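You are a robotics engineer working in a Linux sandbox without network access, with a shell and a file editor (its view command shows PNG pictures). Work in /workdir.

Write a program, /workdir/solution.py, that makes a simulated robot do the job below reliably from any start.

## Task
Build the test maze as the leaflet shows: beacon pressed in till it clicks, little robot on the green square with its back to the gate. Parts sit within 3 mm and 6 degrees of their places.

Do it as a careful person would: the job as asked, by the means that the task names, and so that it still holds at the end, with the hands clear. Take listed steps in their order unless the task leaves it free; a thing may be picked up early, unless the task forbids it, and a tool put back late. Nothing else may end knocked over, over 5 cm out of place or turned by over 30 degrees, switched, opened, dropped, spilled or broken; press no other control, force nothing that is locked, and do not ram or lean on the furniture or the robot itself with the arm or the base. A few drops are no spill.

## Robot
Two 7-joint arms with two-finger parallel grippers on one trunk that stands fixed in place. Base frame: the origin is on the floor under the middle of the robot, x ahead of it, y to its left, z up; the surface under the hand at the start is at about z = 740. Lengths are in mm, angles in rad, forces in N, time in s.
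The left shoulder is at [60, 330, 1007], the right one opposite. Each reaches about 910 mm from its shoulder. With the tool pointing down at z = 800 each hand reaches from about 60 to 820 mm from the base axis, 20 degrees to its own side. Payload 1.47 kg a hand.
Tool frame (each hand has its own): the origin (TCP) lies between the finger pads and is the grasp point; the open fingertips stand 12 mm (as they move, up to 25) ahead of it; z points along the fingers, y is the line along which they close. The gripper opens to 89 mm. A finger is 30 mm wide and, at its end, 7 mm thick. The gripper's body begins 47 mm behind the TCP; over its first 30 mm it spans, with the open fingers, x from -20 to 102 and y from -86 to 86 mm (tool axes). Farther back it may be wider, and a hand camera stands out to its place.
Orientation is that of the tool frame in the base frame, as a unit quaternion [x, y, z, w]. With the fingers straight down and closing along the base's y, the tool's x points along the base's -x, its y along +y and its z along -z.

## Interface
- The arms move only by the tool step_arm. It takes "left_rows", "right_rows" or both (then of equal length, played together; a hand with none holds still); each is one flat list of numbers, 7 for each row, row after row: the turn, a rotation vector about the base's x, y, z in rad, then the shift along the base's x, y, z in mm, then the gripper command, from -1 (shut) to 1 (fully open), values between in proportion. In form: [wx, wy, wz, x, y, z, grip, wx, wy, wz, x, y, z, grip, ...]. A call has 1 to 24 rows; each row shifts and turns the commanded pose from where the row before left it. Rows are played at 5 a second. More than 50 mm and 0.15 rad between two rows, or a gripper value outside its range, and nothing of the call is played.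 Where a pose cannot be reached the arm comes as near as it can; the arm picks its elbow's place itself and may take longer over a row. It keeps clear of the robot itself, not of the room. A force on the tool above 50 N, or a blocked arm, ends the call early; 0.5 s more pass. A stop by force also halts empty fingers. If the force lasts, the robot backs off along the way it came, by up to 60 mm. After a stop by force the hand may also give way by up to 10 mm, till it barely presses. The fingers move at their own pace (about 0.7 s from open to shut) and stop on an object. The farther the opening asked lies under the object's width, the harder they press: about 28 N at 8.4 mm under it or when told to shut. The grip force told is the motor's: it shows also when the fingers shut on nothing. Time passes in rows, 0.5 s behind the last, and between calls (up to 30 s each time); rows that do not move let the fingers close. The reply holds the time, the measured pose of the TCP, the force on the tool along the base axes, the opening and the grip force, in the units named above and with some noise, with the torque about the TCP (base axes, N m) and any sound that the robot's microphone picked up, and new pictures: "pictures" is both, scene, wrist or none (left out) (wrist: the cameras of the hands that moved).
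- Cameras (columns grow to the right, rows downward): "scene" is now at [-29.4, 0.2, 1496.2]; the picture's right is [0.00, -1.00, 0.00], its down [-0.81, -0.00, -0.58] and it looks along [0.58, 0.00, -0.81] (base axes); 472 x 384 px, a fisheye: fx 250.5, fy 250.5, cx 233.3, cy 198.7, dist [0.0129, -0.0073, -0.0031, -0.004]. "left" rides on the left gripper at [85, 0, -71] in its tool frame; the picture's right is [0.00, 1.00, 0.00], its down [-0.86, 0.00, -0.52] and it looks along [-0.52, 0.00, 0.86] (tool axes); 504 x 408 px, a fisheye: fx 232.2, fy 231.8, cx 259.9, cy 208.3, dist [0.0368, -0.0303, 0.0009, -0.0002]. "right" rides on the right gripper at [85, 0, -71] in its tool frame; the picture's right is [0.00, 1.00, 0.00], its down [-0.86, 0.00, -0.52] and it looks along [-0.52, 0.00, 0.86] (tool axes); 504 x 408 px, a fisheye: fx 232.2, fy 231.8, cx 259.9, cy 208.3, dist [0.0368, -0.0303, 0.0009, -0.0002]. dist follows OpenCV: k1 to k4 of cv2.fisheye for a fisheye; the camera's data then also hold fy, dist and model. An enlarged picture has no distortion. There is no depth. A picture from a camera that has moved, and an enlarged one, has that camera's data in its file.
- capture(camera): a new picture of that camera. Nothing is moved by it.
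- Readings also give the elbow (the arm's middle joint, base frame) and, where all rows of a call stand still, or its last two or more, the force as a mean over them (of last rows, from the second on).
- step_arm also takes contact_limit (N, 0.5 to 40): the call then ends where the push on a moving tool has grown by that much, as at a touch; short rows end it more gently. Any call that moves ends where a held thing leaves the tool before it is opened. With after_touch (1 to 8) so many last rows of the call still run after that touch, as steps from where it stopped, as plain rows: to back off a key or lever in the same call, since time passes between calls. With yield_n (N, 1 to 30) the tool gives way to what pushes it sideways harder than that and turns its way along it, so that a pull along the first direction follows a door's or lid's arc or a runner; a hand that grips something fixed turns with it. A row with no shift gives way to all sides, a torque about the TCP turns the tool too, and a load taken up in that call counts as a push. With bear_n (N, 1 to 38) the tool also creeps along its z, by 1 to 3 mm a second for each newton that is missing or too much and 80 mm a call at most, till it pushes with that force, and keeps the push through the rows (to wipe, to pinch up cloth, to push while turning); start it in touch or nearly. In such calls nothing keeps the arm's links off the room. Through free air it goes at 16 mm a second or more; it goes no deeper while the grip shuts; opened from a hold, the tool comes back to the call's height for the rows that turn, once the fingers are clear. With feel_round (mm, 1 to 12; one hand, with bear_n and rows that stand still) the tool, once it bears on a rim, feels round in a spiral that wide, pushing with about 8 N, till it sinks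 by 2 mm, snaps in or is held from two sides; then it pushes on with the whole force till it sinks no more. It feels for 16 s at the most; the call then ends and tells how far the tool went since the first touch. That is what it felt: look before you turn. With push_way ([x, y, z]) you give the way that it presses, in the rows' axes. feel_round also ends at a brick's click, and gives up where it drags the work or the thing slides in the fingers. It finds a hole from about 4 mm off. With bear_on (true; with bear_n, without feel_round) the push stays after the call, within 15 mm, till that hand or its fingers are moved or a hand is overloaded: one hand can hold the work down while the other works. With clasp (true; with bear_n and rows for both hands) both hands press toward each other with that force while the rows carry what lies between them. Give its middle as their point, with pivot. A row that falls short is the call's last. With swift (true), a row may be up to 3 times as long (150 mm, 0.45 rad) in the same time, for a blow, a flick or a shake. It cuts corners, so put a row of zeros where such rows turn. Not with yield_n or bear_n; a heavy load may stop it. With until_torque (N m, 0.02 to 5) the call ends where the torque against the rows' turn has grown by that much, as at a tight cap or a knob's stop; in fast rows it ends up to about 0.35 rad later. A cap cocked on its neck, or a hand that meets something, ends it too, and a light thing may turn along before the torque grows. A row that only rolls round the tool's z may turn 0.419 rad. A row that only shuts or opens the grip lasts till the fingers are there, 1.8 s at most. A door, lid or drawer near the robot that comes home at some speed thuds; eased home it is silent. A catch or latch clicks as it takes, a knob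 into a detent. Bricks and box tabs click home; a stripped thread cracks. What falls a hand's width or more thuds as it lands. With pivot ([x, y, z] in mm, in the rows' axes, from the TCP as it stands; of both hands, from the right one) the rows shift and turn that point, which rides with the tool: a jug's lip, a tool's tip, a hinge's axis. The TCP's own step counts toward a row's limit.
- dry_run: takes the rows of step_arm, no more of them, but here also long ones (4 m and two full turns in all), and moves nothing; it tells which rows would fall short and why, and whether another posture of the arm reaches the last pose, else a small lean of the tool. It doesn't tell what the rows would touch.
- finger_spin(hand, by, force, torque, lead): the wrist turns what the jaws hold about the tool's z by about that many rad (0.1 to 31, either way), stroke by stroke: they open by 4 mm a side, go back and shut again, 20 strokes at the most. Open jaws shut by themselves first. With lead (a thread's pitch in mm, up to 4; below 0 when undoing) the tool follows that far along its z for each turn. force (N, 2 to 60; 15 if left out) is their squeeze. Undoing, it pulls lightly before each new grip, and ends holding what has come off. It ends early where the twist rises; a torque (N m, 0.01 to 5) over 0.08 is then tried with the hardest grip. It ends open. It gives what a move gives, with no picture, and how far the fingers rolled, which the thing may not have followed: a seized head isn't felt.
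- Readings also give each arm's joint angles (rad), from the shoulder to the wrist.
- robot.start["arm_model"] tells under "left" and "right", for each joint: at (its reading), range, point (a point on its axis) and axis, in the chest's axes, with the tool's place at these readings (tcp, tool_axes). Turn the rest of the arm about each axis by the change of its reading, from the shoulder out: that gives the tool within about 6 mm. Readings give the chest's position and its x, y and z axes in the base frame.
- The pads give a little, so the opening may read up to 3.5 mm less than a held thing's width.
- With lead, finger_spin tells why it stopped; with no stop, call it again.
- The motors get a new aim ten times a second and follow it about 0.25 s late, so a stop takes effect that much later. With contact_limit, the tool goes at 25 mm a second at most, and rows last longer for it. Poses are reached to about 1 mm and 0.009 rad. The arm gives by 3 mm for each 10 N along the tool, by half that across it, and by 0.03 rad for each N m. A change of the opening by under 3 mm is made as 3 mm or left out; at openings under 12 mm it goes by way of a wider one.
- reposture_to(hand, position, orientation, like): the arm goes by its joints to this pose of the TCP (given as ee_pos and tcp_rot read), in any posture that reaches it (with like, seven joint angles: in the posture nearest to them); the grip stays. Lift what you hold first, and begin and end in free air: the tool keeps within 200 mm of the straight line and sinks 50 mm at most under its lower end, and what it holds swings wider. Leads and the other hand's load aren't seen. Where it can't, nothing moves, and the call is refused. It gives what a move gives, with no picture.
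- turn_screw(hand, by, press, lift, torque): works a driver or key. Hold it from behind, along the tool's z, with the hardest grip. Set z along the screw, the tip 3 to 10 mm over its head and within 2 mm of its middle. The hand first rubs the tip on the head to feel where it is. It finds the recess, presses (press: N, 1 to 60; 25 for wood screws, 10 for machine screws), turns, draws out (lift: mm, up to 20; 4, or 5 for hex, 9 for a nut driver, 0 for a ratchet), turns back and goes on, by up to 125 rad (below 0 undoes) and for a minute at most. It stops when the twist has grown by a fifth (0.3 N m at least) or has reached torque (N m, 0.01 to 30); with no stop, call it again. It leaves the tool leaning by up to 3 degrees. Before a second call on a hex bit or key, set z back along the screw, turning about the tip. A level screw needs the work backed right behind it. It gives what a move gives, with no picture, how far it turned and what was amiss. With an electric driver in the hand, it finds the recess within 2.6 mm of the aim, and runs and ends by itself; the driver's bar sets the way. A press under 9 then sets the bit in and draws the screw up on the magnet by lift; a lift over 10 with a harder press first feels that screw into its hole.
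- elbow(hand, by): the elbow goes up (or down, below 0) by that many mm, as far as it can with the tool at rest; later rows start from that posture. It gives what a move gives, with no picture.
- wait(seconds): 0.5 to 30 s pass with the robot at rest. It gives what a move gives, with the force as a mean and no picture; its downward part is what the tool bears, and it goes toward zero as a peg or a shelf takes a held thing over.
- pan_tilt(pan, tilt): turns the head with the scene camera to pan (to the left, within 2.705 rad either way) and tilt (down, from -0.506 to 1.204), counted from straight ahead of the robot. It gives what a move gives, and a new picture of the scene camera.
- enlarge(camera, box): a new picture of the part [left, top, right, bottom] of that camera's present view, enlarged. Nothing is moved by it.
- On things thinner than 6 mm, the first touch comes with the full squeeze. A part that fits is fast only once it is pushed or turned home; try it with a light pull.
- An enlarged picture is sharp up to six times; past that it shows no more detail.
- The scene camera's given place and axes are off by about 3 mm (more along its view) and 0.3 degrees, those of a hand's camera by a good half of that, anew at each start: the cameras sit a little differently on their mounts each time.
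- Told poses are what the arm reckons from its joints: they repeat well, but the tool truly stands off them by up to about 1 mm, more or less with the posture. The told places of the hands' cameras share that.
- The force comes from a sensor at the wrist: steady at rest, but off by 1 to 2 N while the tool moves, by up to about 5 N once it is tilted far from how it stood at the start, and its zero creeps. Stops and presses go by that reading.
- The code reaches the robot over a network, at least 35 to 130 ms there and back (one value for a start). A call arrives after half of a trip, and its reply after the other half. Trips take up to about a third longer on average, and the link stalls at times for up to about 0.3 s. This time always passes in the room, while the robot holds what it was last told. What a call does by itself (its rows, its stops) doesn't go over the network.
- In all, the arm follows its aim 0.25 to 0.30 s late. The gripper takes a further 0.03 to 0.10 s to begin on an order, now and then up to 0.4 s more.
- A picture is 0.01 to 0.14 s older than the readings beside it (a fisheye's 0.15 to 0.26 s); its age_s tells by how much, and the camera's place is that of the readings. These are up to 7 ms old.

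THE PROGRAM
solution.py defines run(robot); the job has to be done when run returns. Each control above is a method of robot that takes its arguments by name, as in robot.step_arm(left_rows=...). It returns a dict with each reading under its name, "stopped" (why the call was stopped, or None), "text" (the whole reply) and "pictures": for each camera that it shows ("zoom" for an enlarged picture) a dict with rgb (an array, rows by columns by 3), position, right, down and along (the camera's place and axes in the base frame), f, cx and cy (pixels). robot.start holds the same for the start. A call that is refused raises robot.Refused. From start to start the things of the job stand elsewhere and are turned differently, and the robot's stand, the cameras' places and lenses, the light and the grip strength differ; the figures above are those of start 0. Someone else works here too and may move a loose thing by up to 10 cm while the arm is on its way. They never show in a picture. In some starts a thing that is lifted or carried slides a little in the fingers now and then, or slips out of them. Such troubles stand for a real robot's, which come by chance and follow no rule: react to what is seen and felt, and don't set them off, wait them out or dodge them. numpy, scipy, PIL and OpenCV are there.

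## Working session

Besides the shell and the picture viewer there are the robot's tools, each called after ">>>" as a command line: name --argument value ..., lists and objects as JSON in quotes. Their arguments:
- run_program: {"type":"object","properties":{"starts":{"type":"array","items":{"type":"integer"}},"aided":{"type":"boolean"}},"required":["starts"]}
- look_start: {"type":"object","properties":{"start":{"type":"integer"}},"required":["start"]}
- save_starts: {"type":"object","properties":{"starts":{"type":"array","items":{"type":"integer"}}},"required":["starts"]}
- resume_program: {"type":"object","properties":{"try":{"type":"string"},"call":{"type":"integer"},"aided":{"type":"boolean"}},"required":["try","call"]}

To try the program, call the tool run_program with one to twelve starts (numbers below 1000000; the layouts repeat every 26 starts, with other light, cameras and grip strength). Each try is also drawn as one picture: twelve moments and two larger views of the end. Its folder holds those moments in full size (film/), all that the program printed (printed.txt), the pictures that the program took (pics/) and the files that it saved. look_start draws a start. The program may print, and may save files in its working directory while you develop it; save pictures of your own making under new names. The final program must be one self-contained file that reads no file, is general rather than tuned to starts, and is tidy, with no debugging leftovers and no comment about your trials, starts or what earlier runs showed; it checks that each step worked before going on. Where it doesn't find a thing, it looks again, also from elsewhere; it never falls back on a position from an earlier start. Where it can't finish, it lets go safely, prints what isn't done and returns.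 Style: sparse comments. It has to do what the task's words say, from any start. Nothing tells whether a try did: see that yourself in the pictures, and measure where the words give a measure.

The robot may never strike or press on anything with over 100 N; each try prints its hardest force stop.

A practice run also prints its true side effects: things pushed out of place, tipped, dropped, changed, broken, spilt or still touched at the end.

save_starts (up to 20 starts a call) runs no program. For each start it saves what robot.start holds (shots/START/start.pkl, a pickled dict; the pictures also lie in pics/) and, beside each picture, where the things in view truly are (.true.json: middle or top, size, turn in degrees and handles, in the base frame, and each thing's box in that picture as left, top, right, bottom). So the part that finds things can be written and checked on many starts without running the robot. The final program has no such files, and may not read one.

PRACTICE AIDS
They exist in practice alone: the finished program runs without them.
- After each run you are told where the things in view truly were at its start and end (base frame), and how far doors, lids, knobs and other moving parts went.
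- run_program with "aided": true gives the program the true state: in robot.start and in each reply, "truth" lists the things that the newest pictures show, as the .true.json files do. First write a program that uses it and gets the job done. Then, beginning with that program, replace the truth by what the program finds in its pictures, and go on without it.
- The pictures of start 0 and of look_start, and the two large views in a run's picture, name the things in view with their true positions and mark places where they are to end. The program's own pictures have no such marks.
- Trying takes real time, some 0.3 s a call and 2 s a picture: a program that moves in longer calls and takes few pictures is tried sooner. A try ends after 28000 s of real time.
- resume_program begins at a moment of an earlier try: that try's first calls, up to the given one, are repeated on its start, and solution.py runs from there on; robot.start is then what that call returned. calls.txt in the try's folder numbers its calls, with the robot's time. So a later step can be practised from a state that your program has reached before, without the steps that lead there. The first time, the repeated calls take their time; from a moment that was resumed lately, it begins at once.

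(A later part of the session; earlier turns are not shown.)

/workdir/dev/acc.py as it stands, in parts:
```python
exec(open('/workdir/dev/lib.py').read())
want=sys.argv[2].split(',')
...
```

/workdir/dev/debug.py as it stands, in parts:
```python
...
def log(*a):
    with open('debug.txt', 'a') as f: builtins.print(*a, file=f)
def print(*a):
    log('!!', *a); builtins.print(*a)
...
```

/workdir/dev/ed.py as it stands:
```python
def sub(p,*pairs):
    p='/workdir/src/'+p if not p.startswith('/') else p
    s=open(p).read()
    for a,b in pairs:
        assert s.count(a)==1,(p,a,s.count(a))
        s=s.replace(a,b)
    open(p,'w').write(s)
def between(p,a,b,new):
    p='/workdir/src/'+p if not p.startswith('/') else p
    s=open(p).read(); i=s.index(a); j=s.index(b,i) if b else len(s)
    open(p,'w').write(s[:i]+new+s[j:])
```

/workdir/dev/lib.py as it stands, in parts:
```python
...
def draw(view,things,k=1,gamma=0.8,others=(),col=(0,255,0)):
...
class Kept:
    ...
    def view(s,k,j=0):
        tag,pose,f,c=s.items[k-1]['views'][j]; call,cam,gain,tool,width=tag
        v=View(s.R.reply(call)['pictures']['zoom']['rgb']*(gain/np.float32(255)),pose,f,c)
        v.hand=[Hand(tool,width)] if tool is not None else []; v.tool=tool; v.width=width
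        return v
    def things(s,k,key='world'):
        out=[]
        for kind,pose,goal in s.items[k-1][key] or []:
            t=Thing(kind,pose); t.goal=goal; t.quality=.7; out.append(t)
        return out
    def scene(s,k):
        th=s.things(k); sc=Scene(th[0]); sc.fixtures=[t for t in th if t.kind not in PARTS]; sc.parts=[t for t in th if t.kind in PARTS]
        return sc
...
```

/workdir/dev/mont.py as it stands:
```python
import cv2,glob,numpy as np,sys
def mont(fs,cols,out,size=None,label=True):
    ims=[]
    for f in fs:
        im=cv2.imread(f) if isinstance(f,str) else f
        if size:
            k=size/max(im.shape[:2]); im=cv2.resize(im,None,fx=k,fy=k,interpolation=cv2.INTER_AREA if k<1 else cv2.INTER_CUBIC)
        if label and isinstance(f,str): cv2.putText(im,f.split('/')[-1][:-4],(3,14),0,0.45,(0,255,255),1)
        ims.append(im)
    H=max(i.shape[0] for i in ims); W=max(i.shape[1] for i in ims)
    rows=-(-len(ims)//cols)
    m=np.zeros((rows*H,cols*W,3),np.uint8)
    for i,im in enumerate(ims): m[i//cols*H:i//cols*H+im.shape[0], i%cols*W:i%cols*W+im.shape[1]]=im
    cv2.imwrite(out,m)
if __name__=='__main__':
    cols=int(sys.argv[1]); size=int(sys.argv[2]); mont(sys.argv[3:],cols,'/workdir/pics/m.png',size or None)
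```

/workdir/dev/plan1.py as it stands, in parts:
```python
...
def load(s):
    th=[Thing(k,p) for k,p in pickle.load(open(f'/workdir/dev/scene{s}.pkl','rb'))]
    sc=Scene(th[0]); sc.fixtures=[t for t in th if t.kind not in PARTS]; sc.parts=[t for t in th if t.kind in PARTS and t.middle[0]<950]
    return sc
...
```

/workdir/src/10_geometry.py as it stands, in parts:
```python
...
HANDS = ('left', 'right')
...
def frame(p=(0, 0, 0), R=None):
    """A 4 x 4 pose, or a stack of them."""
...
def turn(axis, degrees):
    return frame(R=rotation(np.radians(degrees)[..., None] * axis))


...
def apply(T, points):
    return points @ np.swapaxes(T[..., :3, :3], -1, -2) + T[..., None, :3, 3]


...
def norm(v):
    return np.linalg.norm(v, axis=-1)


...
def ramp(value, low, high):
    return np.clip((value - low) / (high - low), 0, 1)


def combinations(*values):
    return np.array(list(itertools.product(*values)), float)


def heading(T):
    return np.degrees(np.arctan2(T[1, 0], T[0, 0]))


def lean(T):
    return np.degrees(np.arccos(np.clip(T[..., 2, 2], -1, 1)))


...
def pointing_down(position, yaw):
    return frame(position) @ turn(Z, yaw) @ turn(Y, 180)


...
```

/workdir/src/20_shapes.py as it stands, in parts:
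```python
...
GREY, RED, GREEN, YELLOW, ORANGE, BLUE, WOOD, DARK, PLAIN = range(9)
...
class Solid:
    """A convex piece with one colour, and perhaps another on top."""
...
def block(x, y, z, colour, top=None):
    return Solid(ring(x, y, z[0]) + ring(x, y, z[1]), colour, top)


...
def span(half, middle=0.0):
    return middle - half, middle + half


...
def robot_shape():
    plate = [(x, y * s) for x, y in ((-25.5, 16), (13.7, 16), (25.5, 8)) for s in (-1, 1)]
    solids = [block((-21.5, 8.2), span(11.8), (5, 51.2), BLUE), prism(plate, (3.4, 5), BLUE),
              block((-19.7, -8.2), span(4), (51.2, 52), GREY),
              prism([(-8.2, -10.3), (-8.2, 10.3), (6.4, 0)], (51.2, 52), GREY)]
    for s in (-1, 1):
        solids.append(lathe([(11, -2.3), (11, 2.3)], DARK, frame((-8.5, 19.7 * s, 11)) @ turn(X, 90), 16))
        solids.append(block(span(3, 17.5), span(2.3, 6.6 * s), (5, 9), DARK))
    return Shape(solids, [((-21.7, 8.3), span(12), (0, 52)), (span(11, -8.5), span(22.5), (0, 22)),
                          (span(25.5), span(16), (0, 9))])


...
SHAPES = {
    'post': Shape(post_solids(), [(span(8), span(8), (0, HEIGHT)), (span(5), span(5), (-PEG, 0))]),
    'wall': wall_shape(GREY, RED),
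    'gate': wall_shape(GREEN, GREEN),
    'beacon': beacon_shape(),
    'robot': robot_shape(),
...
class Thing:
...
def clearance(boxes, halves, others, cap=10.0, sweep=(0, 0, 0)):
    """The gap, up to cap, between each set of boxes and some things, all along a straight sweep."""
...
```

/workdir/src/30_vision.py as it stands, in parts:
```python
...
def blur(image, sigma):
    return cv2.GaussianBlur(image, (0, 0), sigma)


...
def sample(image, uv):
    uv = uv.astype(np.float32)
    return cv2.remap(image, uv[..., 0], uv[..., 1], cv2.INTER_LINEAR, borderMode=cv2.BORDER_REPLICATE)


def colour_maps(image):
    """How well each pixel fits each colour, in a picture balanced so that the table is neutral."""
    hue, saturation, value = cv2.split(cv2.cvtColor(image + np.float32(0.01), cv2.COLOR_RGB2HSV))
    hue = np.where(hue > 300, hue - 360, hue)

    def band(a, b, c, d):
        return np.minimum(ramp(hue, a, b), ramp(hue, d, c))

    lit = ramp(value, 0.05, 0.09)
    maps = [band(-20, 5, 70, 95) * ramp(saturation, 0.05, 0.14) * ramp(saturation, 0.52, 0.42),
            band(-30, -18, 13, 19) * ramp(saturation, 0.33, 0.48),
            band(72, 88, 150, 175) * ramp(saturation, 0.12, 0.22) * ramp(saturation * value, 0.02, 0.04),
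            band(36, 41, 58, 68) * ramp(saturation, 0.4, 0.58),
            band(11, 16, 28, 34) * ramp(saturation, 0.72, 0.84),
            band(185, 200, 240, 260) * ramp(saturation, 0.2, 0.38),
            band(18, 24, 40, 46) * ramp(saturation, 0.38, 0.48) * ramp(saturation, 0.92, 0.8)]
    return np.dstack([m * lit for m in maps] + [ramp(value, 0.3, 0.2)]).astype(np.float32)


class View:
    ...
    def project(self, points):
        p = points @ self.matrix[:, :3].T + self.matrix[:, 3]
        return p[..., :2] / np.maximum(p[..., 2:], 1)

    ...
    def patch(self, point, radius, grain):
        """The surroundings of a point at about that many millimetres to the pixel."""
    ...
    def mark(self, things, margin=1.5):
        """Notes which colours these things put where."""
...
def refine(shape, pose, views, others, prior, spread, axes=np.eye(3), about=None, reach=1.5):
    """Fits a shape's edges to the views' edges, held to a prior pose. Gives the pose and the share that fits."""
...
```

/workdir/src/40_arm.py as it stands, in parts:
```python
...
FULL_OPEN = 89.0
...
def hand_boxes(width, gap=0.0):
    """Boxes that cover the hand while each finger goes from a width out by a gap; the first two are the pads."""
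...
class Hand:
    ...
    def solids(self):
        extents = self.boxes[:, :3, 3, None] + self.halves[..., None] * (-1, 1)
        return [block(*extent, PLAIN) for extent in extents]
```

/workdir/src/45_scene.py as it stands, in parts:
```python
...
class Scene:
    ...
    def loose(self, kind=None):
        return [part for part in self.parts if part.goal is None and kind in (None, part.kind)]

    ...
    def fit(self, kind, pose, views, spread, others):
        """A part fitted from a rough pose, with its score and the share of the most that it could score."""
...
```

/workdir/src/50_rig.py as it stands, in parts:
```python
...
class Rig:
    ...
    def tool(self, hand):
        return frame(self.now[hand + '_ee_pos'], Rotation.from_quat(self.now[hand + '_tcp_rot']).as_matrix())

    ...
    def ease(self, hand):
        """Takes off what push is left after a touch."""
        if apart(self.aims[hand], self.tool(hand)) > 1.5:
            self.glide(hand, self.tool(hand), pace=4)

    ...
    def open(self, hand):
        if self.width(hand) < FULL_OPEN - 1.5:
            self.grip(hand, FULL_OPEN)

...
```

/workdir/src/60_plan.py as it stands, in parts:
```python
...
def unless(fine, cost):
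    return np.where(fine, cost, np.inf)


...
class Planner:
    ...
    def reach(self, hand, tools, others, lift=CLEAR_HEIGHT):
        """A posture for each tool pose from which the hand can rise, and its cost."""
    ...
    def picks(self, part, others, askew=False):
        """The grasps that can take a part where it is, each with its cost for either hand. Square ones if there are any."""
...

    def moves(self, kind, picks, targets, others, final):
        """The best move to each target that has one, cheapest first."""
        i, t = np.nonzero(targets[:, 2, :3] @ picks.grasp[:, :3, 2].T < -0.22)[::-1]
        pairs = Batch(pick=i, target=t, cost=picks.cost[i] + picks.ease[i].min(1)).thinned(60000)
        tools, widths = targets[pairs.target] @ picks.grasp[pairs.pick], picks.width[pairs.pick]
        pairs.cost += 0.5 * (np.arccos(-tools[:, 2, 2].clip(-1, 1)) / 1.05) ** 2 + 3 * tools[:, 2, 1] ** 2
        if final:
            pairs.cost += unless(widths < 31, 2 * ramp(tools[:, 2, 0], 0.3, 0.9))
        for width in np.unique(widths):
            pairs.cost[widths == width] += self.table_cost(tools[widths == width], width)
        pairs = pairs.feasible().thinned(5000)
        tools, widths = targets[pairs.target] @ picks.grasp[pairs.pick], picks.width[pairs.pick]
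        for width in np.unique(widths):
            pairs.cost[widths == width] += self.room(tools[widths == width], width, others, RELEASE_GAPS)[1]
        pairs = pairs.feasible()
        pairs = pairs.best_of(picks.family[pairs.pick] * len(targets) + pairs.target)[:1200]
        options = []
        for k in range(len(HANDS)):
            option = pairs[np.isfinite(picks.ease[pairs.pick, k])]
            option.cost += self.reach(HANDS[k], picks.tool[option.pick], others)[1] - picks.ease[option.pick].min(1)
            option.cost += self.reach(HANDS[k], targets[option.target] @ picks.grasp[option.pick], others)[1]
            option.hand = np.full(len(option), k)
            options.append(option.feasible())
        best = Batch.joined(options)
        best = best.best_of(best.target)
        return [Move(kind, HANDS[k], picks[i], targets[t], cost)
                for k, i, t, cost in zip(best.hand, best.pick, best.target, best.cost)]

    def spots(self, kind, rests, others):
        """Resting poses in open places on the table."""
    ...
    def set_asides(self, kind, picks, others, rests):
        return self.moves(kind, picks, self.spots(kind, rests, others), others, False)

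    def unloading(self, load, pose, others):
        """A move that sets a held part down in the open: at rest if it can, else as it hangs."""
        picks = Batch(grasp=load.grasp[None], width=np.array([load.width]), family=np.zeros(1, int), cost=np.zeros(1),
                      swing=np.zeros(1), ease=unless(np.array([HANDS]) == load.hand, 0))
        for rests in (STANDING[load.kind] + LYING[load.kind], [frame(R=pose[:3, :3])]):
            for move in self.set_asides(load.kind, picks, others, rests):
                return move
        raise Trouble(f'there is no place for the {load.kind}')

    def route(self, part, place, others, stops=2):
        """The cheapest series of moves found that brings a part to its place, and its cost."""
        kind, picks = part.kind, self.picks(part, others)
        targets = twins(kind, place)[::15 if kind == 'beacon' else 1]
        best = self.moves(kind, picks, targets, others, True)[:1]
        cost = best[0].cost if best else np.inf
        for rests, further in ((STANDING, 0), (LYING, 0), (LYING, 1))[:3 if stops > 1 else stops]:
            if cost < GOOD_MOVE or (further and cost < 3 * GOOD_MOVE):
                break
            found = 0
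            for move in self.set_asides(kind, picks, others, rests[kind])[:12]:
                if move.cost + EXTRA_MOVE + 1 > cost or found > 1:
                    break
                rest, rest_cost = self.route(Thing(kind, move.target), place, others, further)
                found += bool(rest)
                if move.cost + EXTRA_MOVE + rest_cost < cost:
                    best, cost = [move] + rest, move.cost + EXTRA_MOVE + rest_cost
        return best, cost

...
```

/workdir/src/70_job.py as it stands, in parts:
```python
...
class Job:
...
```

View /workdir/pics/m.png

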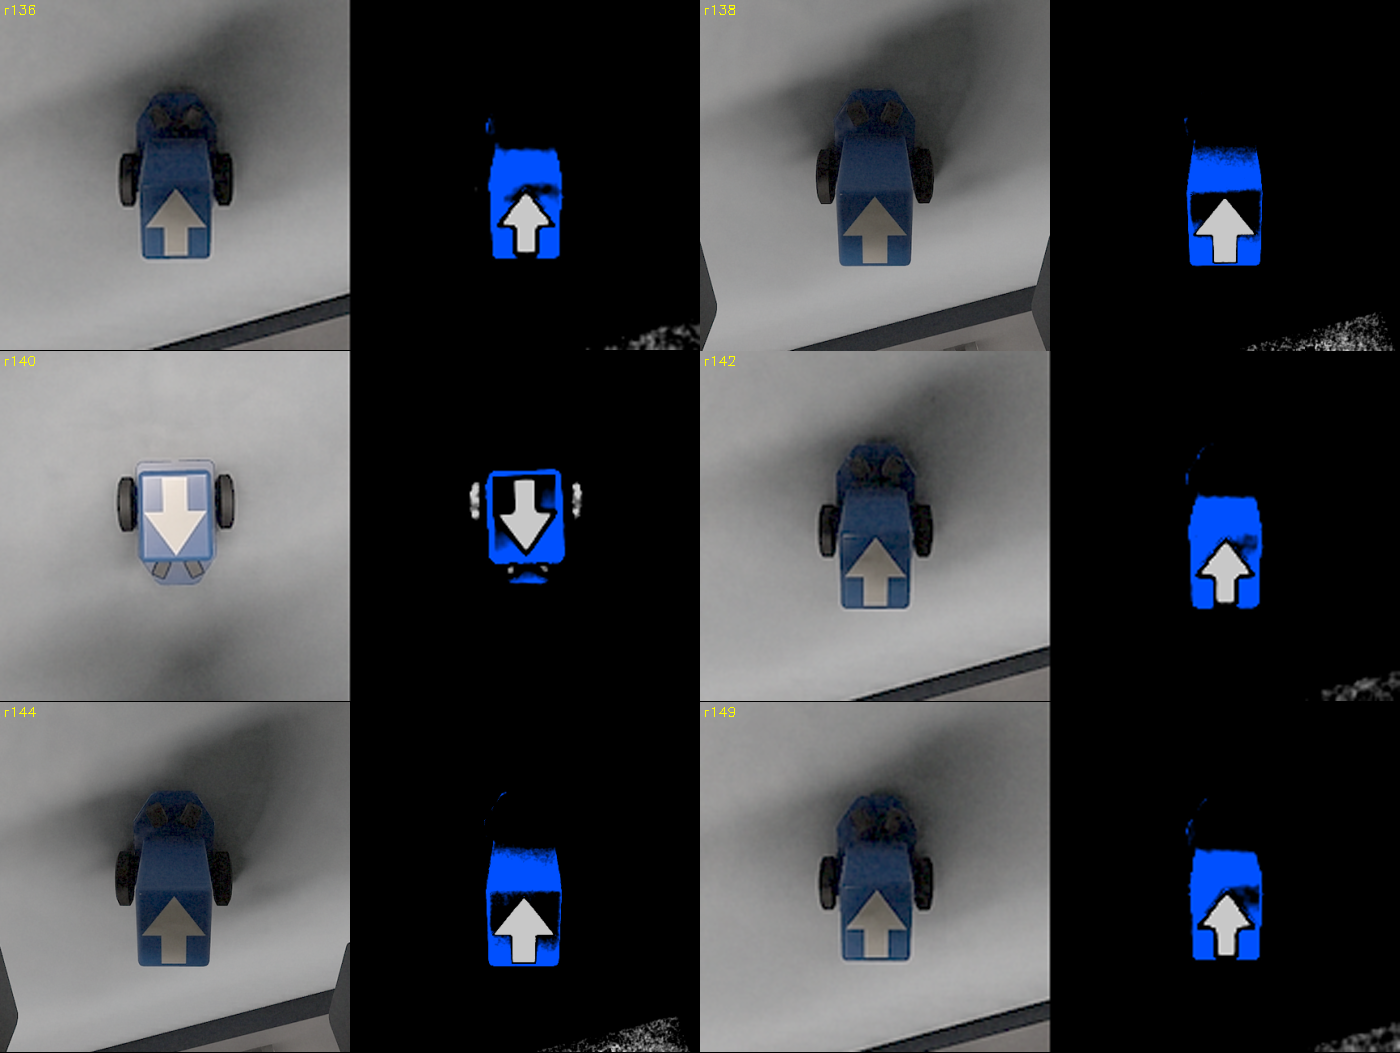

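```bash
cd /workdir && export OMP_NUM_THREADS=1 && cat > /tmp/a.py <<'E'
exec(open('/workdir/dev/lib.py').read())
K=Kept('025_start63')
ims=[]
for k in (138,140,144):
    v=K.view(k); pose=[t for t in K.things(142) if t.kind=='robot'][0].pose
    p=v.patch(np.array([376,-21,765.]),36,0.1)
    pose,share=refine(SHAPES['robot'],pose,[p],[],pose,(3,3,0.3,.1,.1,5))
    print(k,share,pose[:3,3],heading(pose),p.size)
    kk=700/p.size[0]
    cv2.imwrite(f'/tmp/r{k}.png',draw(p,[Thing('robot',pose)],kk,0.45)); ims.append(f'/tmp/r{k}.png')
    for name,pt in (('plate',(20,0,5)),('top',(4,9,51.2)),('front',(8.2,0,30)),('wheel',(-8.5,19.7,22))):
        uv=v.project(apply(pose,np.array([pt]))); print('  ',name,sample(blur(v.image,2),uv[None])[0,0]*255)
os.system('python3 dev/mont.py 3 660 '+' '.join(ims[:6]))
E
python3 /tmp/a.py
```

```text
138 0.4520547945205479 [375.08 -21.11 739.4 ] 160.61522303165603 [285 285]
   plate [1.19 2.16 5.94]
   top [ 1.85  4.51 11.58]
   front [ 3.61  8.18 19.34]
   wheel [12.51 11.49 10.  ]
140 0.7372881355932204 [375.76 -21.   739.41] 160.58814834489354 [123 122]
   plate [53.49 58.68 76.78]
   top [ 58.01  75.81 117.06]
   front [128.06 129.7  144.29]
   wheel [31.4  29.36 27.79]
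144 0.4230769230769231 [375.05 -21.36 739.21] 160.67562211139554 [285 285]
   plate [0.98 1.7  5.42]
   top [ 1.54  5.42 15.38]
   front [ 3.32  8.23 20.21]
   wheel [6.2  5.67 5.2 ]
```

View /workdir/pics/m.png

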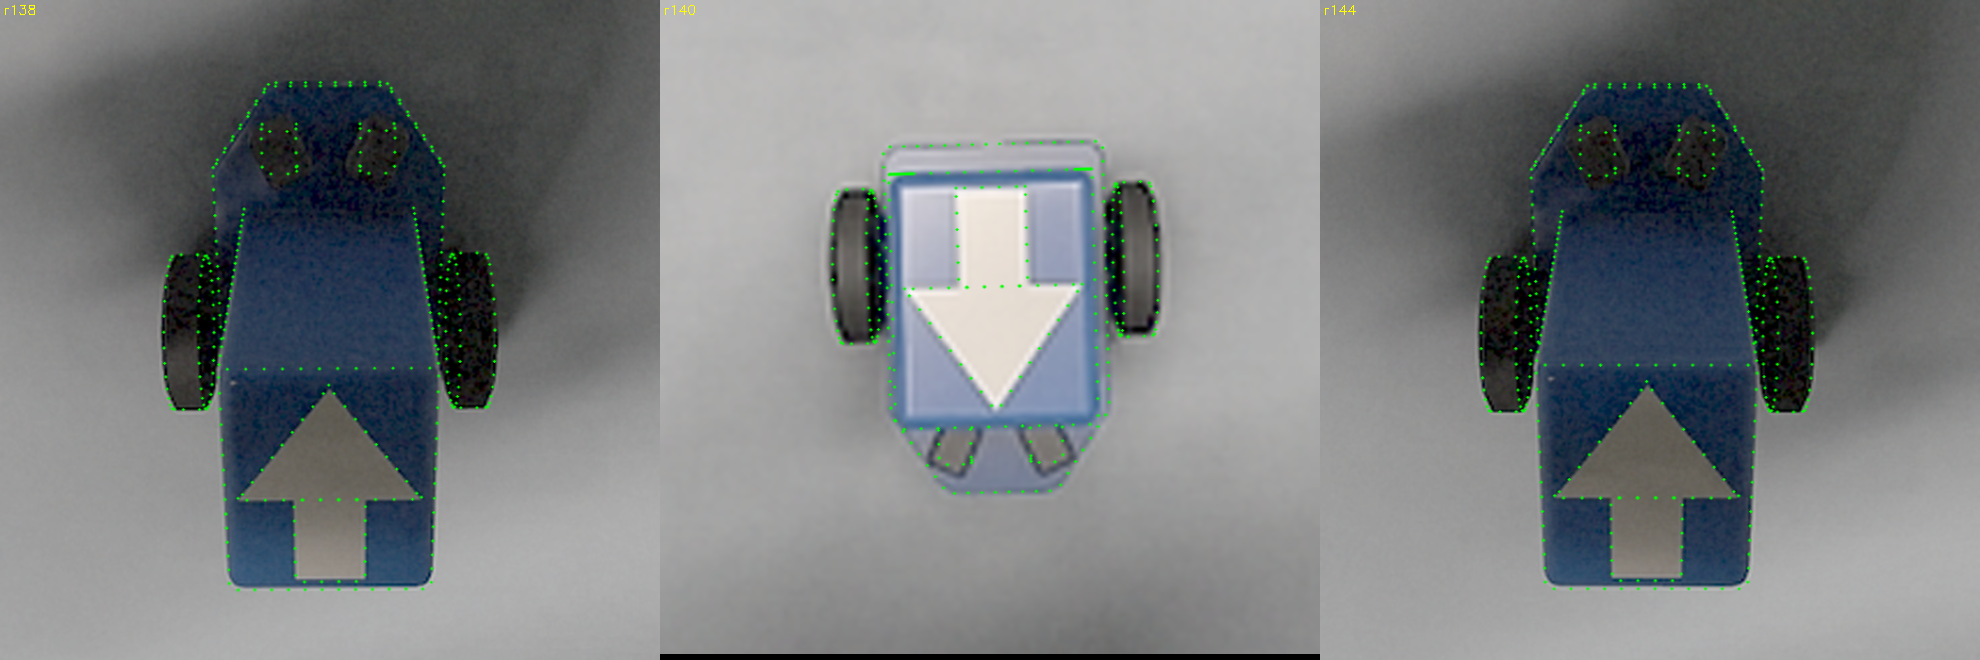

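```bash
cd /workdir && export OMP_NUM_THREADS=1 && cat > /tmp/e.py <<'E'
exec(open('/workdir/dev/ed.py').read())
sub('20_shapes.py',
("        solids.append(block(span(3, 17.5), span(2.3, 6.6 * s), (5, 9), DARK))\n",
 "        sensor = apply(frame((17.3, 6.6 * s, 0)) @ turn(Z, 22 * s), combinations(span(3.2), span(2.3), (5, 9)))\n        solids.append(Solid(sensor, DARK))\n"),
)
sub('30_vision.py',
("""    lit = ramp(value, 0.05, 0.09)
""",""),
("""    return np.dstack([m * lit for m in maps] + [ramp(value, 0.3, 0.2)]).astype(np.float32)
""","""    lit = [ramp(value, 0.022, 0.035) if colour == BLUE else ramp(value, 0.05, 0.09) for colour in range(DARK)]
    return np.dstack([m * share for m, share in zip(maps, lit)] + [ramp(value, 0.3, 0.2)]).astype(np.float32)
"""))
sub('60_plan.py',
("""            option.cost += self.reach(HANDS[k], picks.tool[option.pick], others)[1] - picks.ease[option.pick].min(1)
""","""            if not held:
                option.cost += self.reach(HANDS[k], picks.tool[option.pick], others)[1] - picks.ease[option.pick].min(1)
"""),
("def moves(self, kind, picks, targets, others, final):","def moves(self, kind, picks, targets, others, final=False, held=False):"),
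("self.spots(kind, rests, others), others, False)","self.spots(kind, rests, others), others)"),
("self.moves(kind, picks, targets, others, True)","self.moves(kind, picks, targets, others, final=True)"),
("            for move in self.set_asides(load.kind, picks, others, rests):\n","            for move in self.moves(load.kind, picks, self.spots(load.kind, rests, others), others, held=True):\n"),
)
E
python3 /tmp/e.py; cat > /tmp/a.py <<'E'
exec(open('/workdir/dev/lib.py').read())
ims=[]
for d in sorted(glob.glob('/workdir/runs/02[45]_*')):
    K=Kept(d)
    for k,it in enumerate(K.items,1):
        if it['name']=='before':
            sc=K.scene(k); v=None
            for part in sc.loose('robot'):
                if norm(part.middle-it['point'])<12:
                    v=K.view(k); others=sc.things(part); v.mark(others+v.hand,1.0)
                    a=sc.fit('robot',part.pose,[v],(2.5,2.5,1,2,2,4),others)
                    print(d[-7:],k,'%.2f'%a.quality,(a.middle-part.middle).round(1),round(float(lean(a.pose))))
E
python3 /tmp/a.py
```

```text
start53 179 0.67 [ 0.1 -0.2 -0. ] 0
start53 181 0.57 [-0.6 -0.5  0.3] 0
start55 184 0.67 [ 1.2  0.9 -0.2] 0
start55 186 0.65 [-1.5  0.  -0.4] 0
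start56 164 0.42 [ 2.8  2.2 -0.1] 0
start56 166 0.71 [-0.2  0.1  0.1] 0
start56 168 0.68 [-0.6  0.  -0.2] 0
start57 205 0.61 [-0.4  0.2  0.1] 0
start57 207 0.61 [-0.5 -0.4 -0.4] 0
start59 156 0.60 [0.6 1.  0.5] 0
start59 158 -0.23 [14.2  4.1  0.6] 0
start59 160 0.62 [1.4 0.5 0.4] 0
start59 162 0.66 [-0.8 -0.  -0.4] 0
start60 183 0.64 [ 0.2 -0.1 -0.5] 0
start60 185 0.60 [ 0.4  0.2 -0.4] 0
start60 194 0.34 [ 0.3  0.4 -0. ] 0
start60 198 0.75 [0.  0.3 0. ] 0
start60 200 0.63 [-0.3  0.1  0. ] 0
start61 165 0.65 [ 0.   0.1 -0.3] 0
start61 167 0.61 [ 0.1 -0.9 -0.5] 0
start63 136 0.60 [-1.6  0.1  0.3] 0
start63 138 0.55 [ 0.4 -0.1  0.4] 0
start63 140 0.08 [-4.2  1.9  0.1] 33
start63 142 0.61 [-1.1 -0.4  0. ] 0
start63 144 0.53 [0.3 0.1 0.3] 0
start63 149 0.59 [-1.   1.  -0.1] 0
start63 151 0.53 [ 0.1 -0.3  0.2] 0
start63 156 0.59 [-1.2  0.2 -0.4] 0
start63 158 0.54 [ 0.5  0.  -0.2] 0
start64 170 0.56 [ 0.9  0.4 -0.3] 0
start64 172 0.64 [ 0.3 -0.4 -0.9] 0
```

```bash
cd /workdir && export OMP_NUM_THREADS=1 && python3 dev/mont.py 3 660 runs/025_start60/k195_inspect.jpg runs/024_start56/k165_inspect.jpg runs/025_start59/k159_inspect.jpg; grep -v '^   \[k\|  board\|  descend\|  load\|  seen\|  carried\| aim \|  grip\|  release\|  fits\| placed\| dip\| seat\|  bear' runs/025_start60/debug.txt | cut -c1-700 | tail -50
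```

```text
survey [616.07  -0.31 754.16] ['board', 'leaflet', 'wall holder', 'post holder'] [('beacon at [660, 4, 790]', 0, 0.74), ('gate at [373, -352, 758]', 0, 0.84), ('robot at [354, 145, 765]', 0, 0.65), ('wall at [811, -281, 757]', 0, 0.72), ('wall at [526, -403, 757]', 0, 0.84), ('wall at [671, -439, 757]', 0, 0.81), ('wall at [350, -146, 757]', 0, 0.8), ('wall at [780, -169, 757]', 0, 0.7), ('post at [623, 217, 762]', 0, 0.65), ('post at [511, 513, 762]', 0, 0.73), ('post at [578, 467, 762]', 0, 0.72), ('post at [428, 356, 762]', 0, 0.69), ('post at [407, -20, 762]', 0, 0.64), ('post at [427, 175, 762]', 0, 0.65), ('wall at [533, -370, 745]', 90, 0.81)]
MOVE beacon at [660, 4, 790] 0 [('right', 24, 0, 1.9)] 29.7
MOVE post at [511, 513, 762] 0 [('left', 16, 0, 0.2)] 64.3
MOVE post at [578, 467, 762] 0 [('left', 16, 0, 0.2)] 114.6
MOVE post at [428, 356, 762] 0 [('left', 16, 0, 0.3)] 156.6
MOVE post at [623, 217, 762] 0 [('left', 16, 0, 0.3)] 200.5
MOVE post at [427, 175, 762] 0 [('right', 16, 0, 0.3)] 242.6
      >> the right tool went since the first touch: [-1.5, -0.9, 0.3]
      >> stopped in row 2 (right hand): it sank and bears again, or is held from two sides; the commanded pose is now the measured one
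 felt [-0.27 -0.23  0.49]
MOVE wall at [350, -146, 757] 0 [('left', 10, 0, 0.4)] 299.2
!! No way was found to bring a post.
!! A view is out of reach.
!! No way was found to bring a post.
!! A view is out of reach.
survey [615.75  -0.45 753.83] ['board', 'leaflet', 'wall holder', 'post holder'] [('beacon at [659, 2, 790]', 0, 0.77), ('robot at [353, 144, 765]', 0, 0.7), ('gate at [373, -352, 757]', 0, 0.84), ('wall at [526, -403, 757]', 0, 0.87), ('wall at [811, -281, 757]', 0, 0.77), ('wall at [671, -438, 757]', 0, 0.79), ('wall at [574, 450, 757]', 0, 0.83), ('wall at [779, -169, 757]', 0, 0.73), ('post at [407, -20, 762]', 0, 0.64), ('wall at [533, -370, 744]', 90, 0.81)]
MOVE beacon at [659, 2, 790] 0 [('right', 24, 0, 2.0)] 408.7
MOVE post at [407, -20, 762] 0 [('left', 16, 0, 0.4)] 465.0
MOVE beacon at [399, -276, 750] 90 [('right', 24, 0, 3.3)] 506.0
      >> heard: snap
MOVE wall at [574, 450, 757] 0 [('left', 10, 0, 1.4)] 575.5
MOVE wall at [811, -281, 757] 0 [('right', 10, 0, 0.8)] 627.1
MOVE wall at [526, -403, 757] 0 [('right', 10, 0, 0.5)] 679.8
MOVE wall at [671, -438, 757] 0 [('right', 10, 0, 0.3)] 729.8
MOVE wall at [780, -168, 757] 0 [('right', 74, 0, 4.1), ('right', 10, 0, 0.3)] 781.9
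MOVE wall at [650, -450, 757] 0 [('right', 10, 0, 0.3)] 823.6
      >> stopped in row 14 (right hand): the held thing left the tool; the commanded pose is now the measured one
!! The wall slipped out.
MOVE wall at [651, -452, 759] 7 [('right', 10, 0, 0.3)] 858.8
MOVE wall at [534, -369, 744] 90 [('right', 74, 0, 5.6), ('right', 10, 0, 0.3)] 912.9
MOVE wall at [501, -450, 757] 0 [('right', 10, 0, 0.3)] 961.6
MOVE robot at [353, 144, 765] 0 [('right', 30, 0, 0.5)] 1011.4
      >> stopped in row 6 (right hand): the held thing left the tool; the commanded pose is now the measured one
!! The robot slipped out.
MOVE robot at [524, 121, 780] 0 [('left', 24, 0, 0.3)] 1063.9
MOVE robot at [532, 126, 780] 0 [('left', 30, 0, 0.3)] 1080.6
MOVE gate at [373, -353, 757] 0 [('right', 10, 0, 5.7)] 1138.8
      >> heard: thud
      >> stopped in row 18 (right hand): the held thing left the tool; the commanded pose is now the measured one
!! The gate slipped out.
!! A view is out of reach.
!! A gate is not to be seen.
survey [616.13  -0.17 753.65] ['board', 'leaflet', 'wall holder', 'post holder'] [('gate at [445, -59, 757]', 0, 0.73)]
MOVE gate at [445, -59, 757] 0 [('left', 10, 0, 5.2)] 1223.2
!! real 1066 cpu 155 calls 814 clock 1298
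```

View /workdir/pics/m.png

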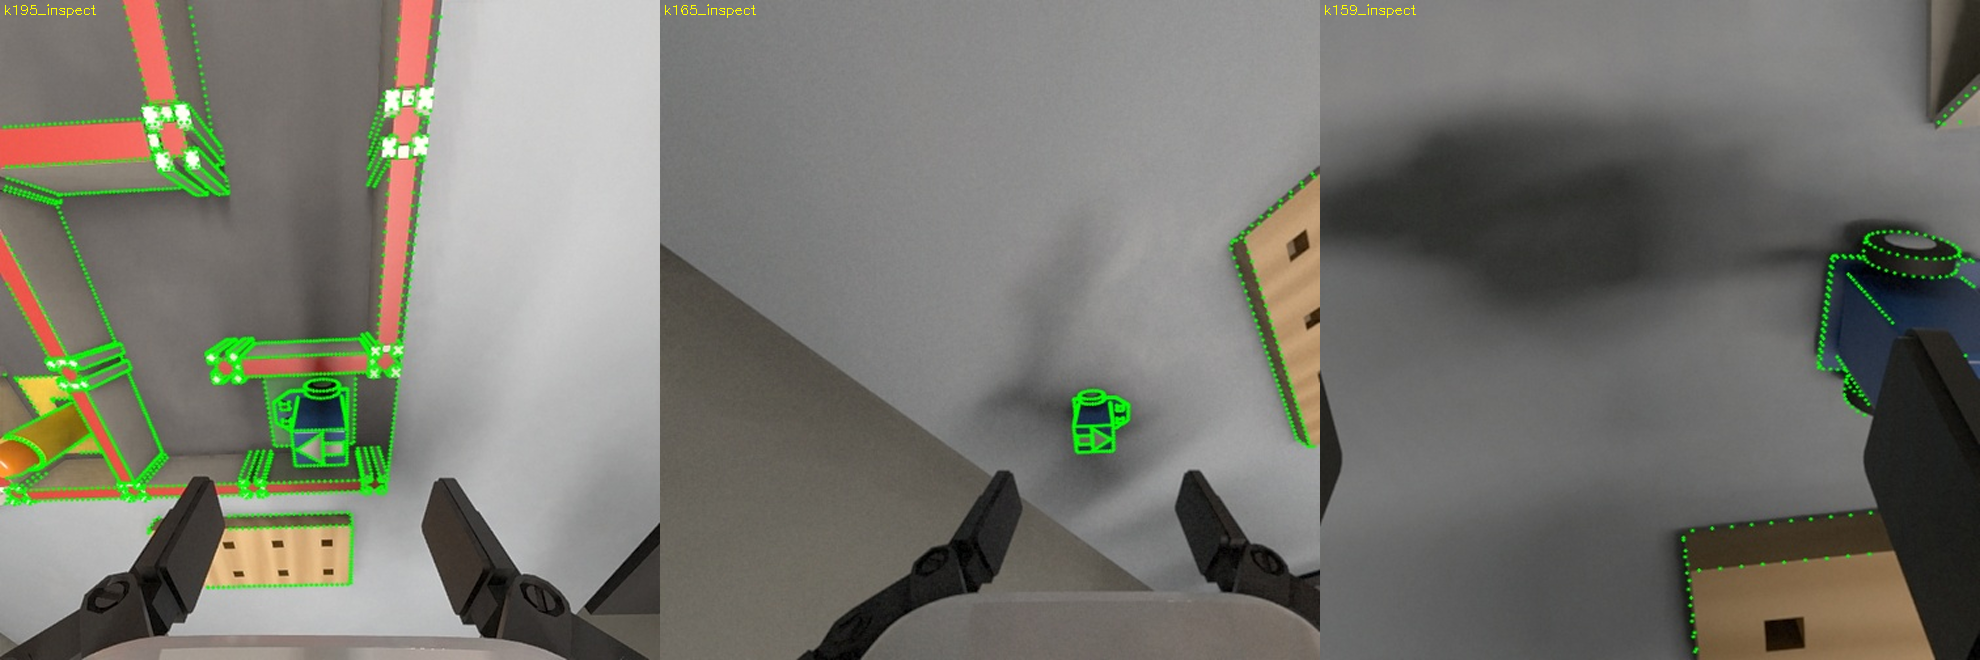

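```bash
cd /workdir && export OMP_NUM_THREADS=1 && sed -n 1,40p runs/025_start60/debug.txt | cut -c1-200; grep -n "No way" -B25 runs/025_start60/debug.txt | sed -n 1,40p | cut -c1-200; python3 - <<'E'
import pickle
L=pickle.load(open('/workdir/runs/025_start60/log.pkl','rb'))
last=None
for i,l in enumerate(L):
    if isinstance(l[2],dict):
        for t in l[2].get('truth') or []:
            if t['name']=='beacon':
                c=(tuple(t['centre']),t['tilt'])
                if c!=last: print(i,c); last=c
E
```

```text
  board [-0.23 -0.01  0.37] [-0.04 -0.09 -0.01] 0.81 0.81
  board [-6.9   0.78 -0.87] [ 0.17 -0.08 -0.04] 0.40 0.81
  board [-6.05  1.16 -1.59] [ 0.19  0.02 -0.04] 0.37 0.83
  board [-5.59  1.34 -1.3 ] [-0.04 -0.28 -0.21] 0.36 0.73
  board [-5.97  0.47 -1.87] [-0.06  0.12 -0.11] 0.34 0.68
   [k001 survey c42]
survey [616.07  -0.31 754.16] ['board', 'leaflet', 'wall holder', 'post holder'] [('beacon at [660, 4, 790]', 0, 0.74), ('gate at [373, -352, 758]', 0, 0.84), ('robot at [354, 145, 765]', 0, 0.65), ('
MOVE beacon at [660, 4, 790] 0 [('right', 24, 0, 1.9)] 29.7
   [k003 inspect c46]
  seen [-3.23 -3.64 -0.22] [-0.06 -0.32 -0.71] 0.55
  descend False [ 0.03  0.32 -0.25]
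   [k005 inspect c49]
MOVE post at [511, 513, 762] 0 [('left', 16, 0, 0.2)] 64.3
   [k007 inspect c54]
  seen [-0.47  0.23  0.5 ] [ 0.02 -0.01  0.14] 0.76
  descend False [-0.19  0.34 -0.09]
   [k009 inspect c57]
  seen [-0.71  0.01  0.73] [ 0.   -0.   -0.04] 0.79
  descend False [ 0.04 -0.23 -0.23]
  grip 15.8 [ 0.2 -0.3  0.1]
  carried None 0.7113010074818156 [-0.01 -0.    0.02  0.   -0.01  0.    0.  ]
  fits [(0.1, 0.89), (0.2, 0.81), (0.4, 0.81), (27.4, 0.44), (1.0, 0.8), (0.5, 0.81)]
  load [ 0.   -0.   -0.02] [ 0.06 -0.02  0.02] 0.89
   [k010 load c66]
  board [-0.66 -0.3   0.01] [ 0.1   0.08 -0.04] 0.86 0.86
   [k011 aim c66]
 aim [ -0.6   -0.33 -77.87] [ 0.04  0.06 -0.02]
  descend False [-0.17  0.08 -0.58]
  fits [(0.1, 0.93), (0.5, 0.86), (0.4, 0.86), (0.5, 0.86), (0.9, 0.86), (0.7, 0.85)]
  load [-0.   -0.07 -0.  ] [ 0.06 -0.02 -0.02] 0.93
   [k012 load c70]
  board [-0.01  0.22 -0.24] [-0.04  0.09  0.01] 0.85 0.85
   [k013 aim c70]
 aim [ 0.02  0.17 -0.21] [-0.1   0.07 -0.01]
 seat 9 [ 0.27 -0.5   0.16] [-0.4  0.3  0.1] True
  release 5.0 26.4
  board [-0.07  0.03  0.12] [ 0.04 -0.05 -0.01] 0.86 0.87
   [k014 placed c77]
 placed post [ 0.33 -0.26  0.46] 0.6 0.2 0.96 0.96
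MOVE post at [578, 467, 762] 0 [('left', 16, 0, 0.2)] 114.6
149- felt [-0.27 -0.23  0.49]
150-  release 5.0 26.1
151-  board [-0.04  0.23 -0.28] [-0.01 -0.02 -0.03] 0.74 0.74
152-   [k051 placed c186]
153- placed post [-0.11 -0.32  0.78] 0.8 0.2 0.98 0.98
154-MOVE wall at [350, -146, 757] 0 [('left', 10, 0, 0.4)] 299.2
155-   [k053 inspect c192]
156-  seen [-0.25 -0.6  -0.17] [-0.03 -0.03  0.19] 0.93
157-  descend False [0.04 0.24 0.28]
158-   [k055 inspect c195]
159-  seen [-0.11 -0.51  0.11] [ 0.01 -0.02  0.34] 0.92
160-  descend False [-0.    0.07  0.31]
161-  grip 9.9 [-0.2  0.  -0.3]
162-  carried None 0.7304440675482867 [ 0.11  0.   -0.11 -0.    0.04  0.   -0.03]
163-   [k057 inspect c203]
164-  fits [(0.2, 0.98), (0.3, 0.91), (0.2, 0.92), (0.4, 0.9), (0.3, 0.92), (0.3, 0.92)]
165-  load [ 0.01 -0.1  -0.02] [0.03 0.18 0.03] 0.98
166-   [k058 load c204]
167-  descend False [-0.73  0.02  0.14]
168-  fits [(0.2, 0.92), (0.3, 0.85), (0.4, 0.85), (0.8, 0.81), (0.5, 0.85), (0.5, 0.87)]
169-  load [ 0.   -0.07  0.  ] [0.06 0.09 0.05] 0.92
170-   [k059 load c206]
171-  descend True [-0.42 -0.62  5.34]
172-  release 5.0 20.1
173-   [k061 inspect c212]
174:!! No way was found to bring a post.
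175-!! A view is out of reach.
176-  board [0.1  0.63 0.03] [-0.06  0.09  0.08] 0.87 0.87
177- placed post [-0.02 -0.28  0.21] 0.3 0.3 0.87 0.87
178- placed post [-0.02 -0.37  0.09] 0.4 0.2 0.90 0.90
179- placed post [-0.13  0.19  0.4 ] 0.5 0.2 0.85 0.89
180- placed post [-0.09 -0.13  0.43] 0.5 0.1 0.89 0.89
181- placed post [-0.51 -0.01  0.26] 0.6 0.1 0.90 0.90
182-   [k062 review c218]
183:!! No way was found to bring a post.
0 ((658.0, 0.0, 781.0), 0)
276 ((658.0, 0.0, 838.0), 0)
278 ((392.0, -279.0, 823.0), 90)
279 ((392.0, -278.0, 823.0), 90)
281 ((399.0, -275.0, 822.0), 90)
282 ((400.0, -275.0, 759.0), 90)
284 ((400.0, -275.0, 752.0), 90)
286 ((400.0, -276.0, 752.0), 90)
337 ((399.0, -274.0, 825.0), 90)
339 ((526.0, -107.0, 842.0), 54)
340 ((669.0, 82.0, 849.0), 10)
341 ((698.0, 125.0, 849.0), 0)
344 ((699.0, 125.0, 849.0), 1)
345 ((699.0, 126.0, 797.0), 0)
349 ((700.0, 126.0, 782.0), 1)
350 ((699.0, 126.0, 783.0), 1)
351 ((700.0, 126.0, 782.0), 1)
355 ((700.0, 126.0, 782.0), 2)
356 ((699.0, 126.0, 782.0), 2)
357 ((699.0, 126.0, 781.0), 2)
358 ((700.0, 126.0, 781.0), 0)
```

```bash
cd /workdir && export OMP_NUM_THREADS=1 && cat > /tmp/a.py <<'E'
exec(open('/workdir/dev/lib.py').read())
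K=Kept('025_start63'); sc=K.scene(136); job=Job(K.R); rig=job.rig
pl=Planner(rig.arms,sc,job.parked)
for pt in [(376,-21),(300,0),(350,100),(445,-59),(300,300),(600,0),(850,0),(900,400),(600,600),(900,600)]:
  for hand in HANDS:
    side=rig.arms[hand].side
    eye=np.array([*pt,755.])+(0,-70*side,270)
    options=combinations((60,0,-30,-60,-100,-150,-220),(0,-40),(0,15,22,30,38),(90,45,0,135))
    tools=turn(Y,-options[:,2])@pointing_down((0,0,0),options[:,3]*side)
    tools[:,:3,3]=eye+options[:,:2]@[X,Z]-(tools@rig.mounts[hand])[:,:3,3]
    joints,cost=pl.reach(hand,tools,sc.things(),0)
    boxes,halves=hand_boxes(FULL_OPEN)
    cost+=unless(clearance(tools[:,None]@boxes,halves,sc.things(),20.0)>19,0)
    print(pt,hand,[int(np.isfinite(cost[options[:,3]==y]).sum()) for y in (90,45,0,135)],options[cost.argmin()],cost.min().round(1))
E
python3 /tmp/a.py
```

```text
(376, -21) left [0, 5, 7, 0] [ 60. -40.   0.   0.] 0.1
(376, -21) right [0, 3, 6, 0] [ 60. -40.   0.   0.] 0.3
(300, 0) left [0, 0, 2, 0] [ 60. -40.   0.   0.] 1.8
(300, 0) right [0, 0, 2, 0] [ 60. -40.   0.   0.] 1.9
(350, 100) left [7, 7, 3, 2] [60.  0.  0.  0.] 0.5
(350, 100) right [0, 1, 7, 0] [ 60. -40.   0.   0.] 0.1
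(445, -59) left [5, 14, 23, 0] [ 60. -40.   0.  45.] 0.1
(445, -59) right [5, 15, 23, 0] [ 60. -40.   0.  45.] 0.1
(300, 300) left [6, 14, 22, 1] [60.  0.  0. 45.] 0.1
(300, 300) right [0, 0, 0, 0] [60.  0.  0. 90.] inf
(600, 0) left [46, 54, 39, 26] [ 60. -40.   0. 135.] 0.0
(600, 0) right [45, 52, 44, 22] [ 60. -40.   0. 135.] 0.0
(850, 0) left [25, 11, 4, 37] [-150.  -40.    0.  135.] 0.0
(850, 0) right [26, 12, 4, 37] [-150.  -40.    0.  135.] 0.0
(900, 400) left [30, 18, 12, 49] [-100.    0.   15.  135.] 0.0
(900, 400) right [0, 0, 0, 0] [60.  0.  0. 90.] inf
(600, 600) left [70, 68, 68, 70] [ 60. -40.   0. 135.] 0.0
(600, 600) right [0, 0, 0, 0] [60.  0.  0. 90.] inf
(900, 600) left [19, 10, 10, 34] [-220.  -40.    0.  135.] 0.0
(900, 600) right [0, 0, 0, 0] [60.  0.  0. 90.] inf
```

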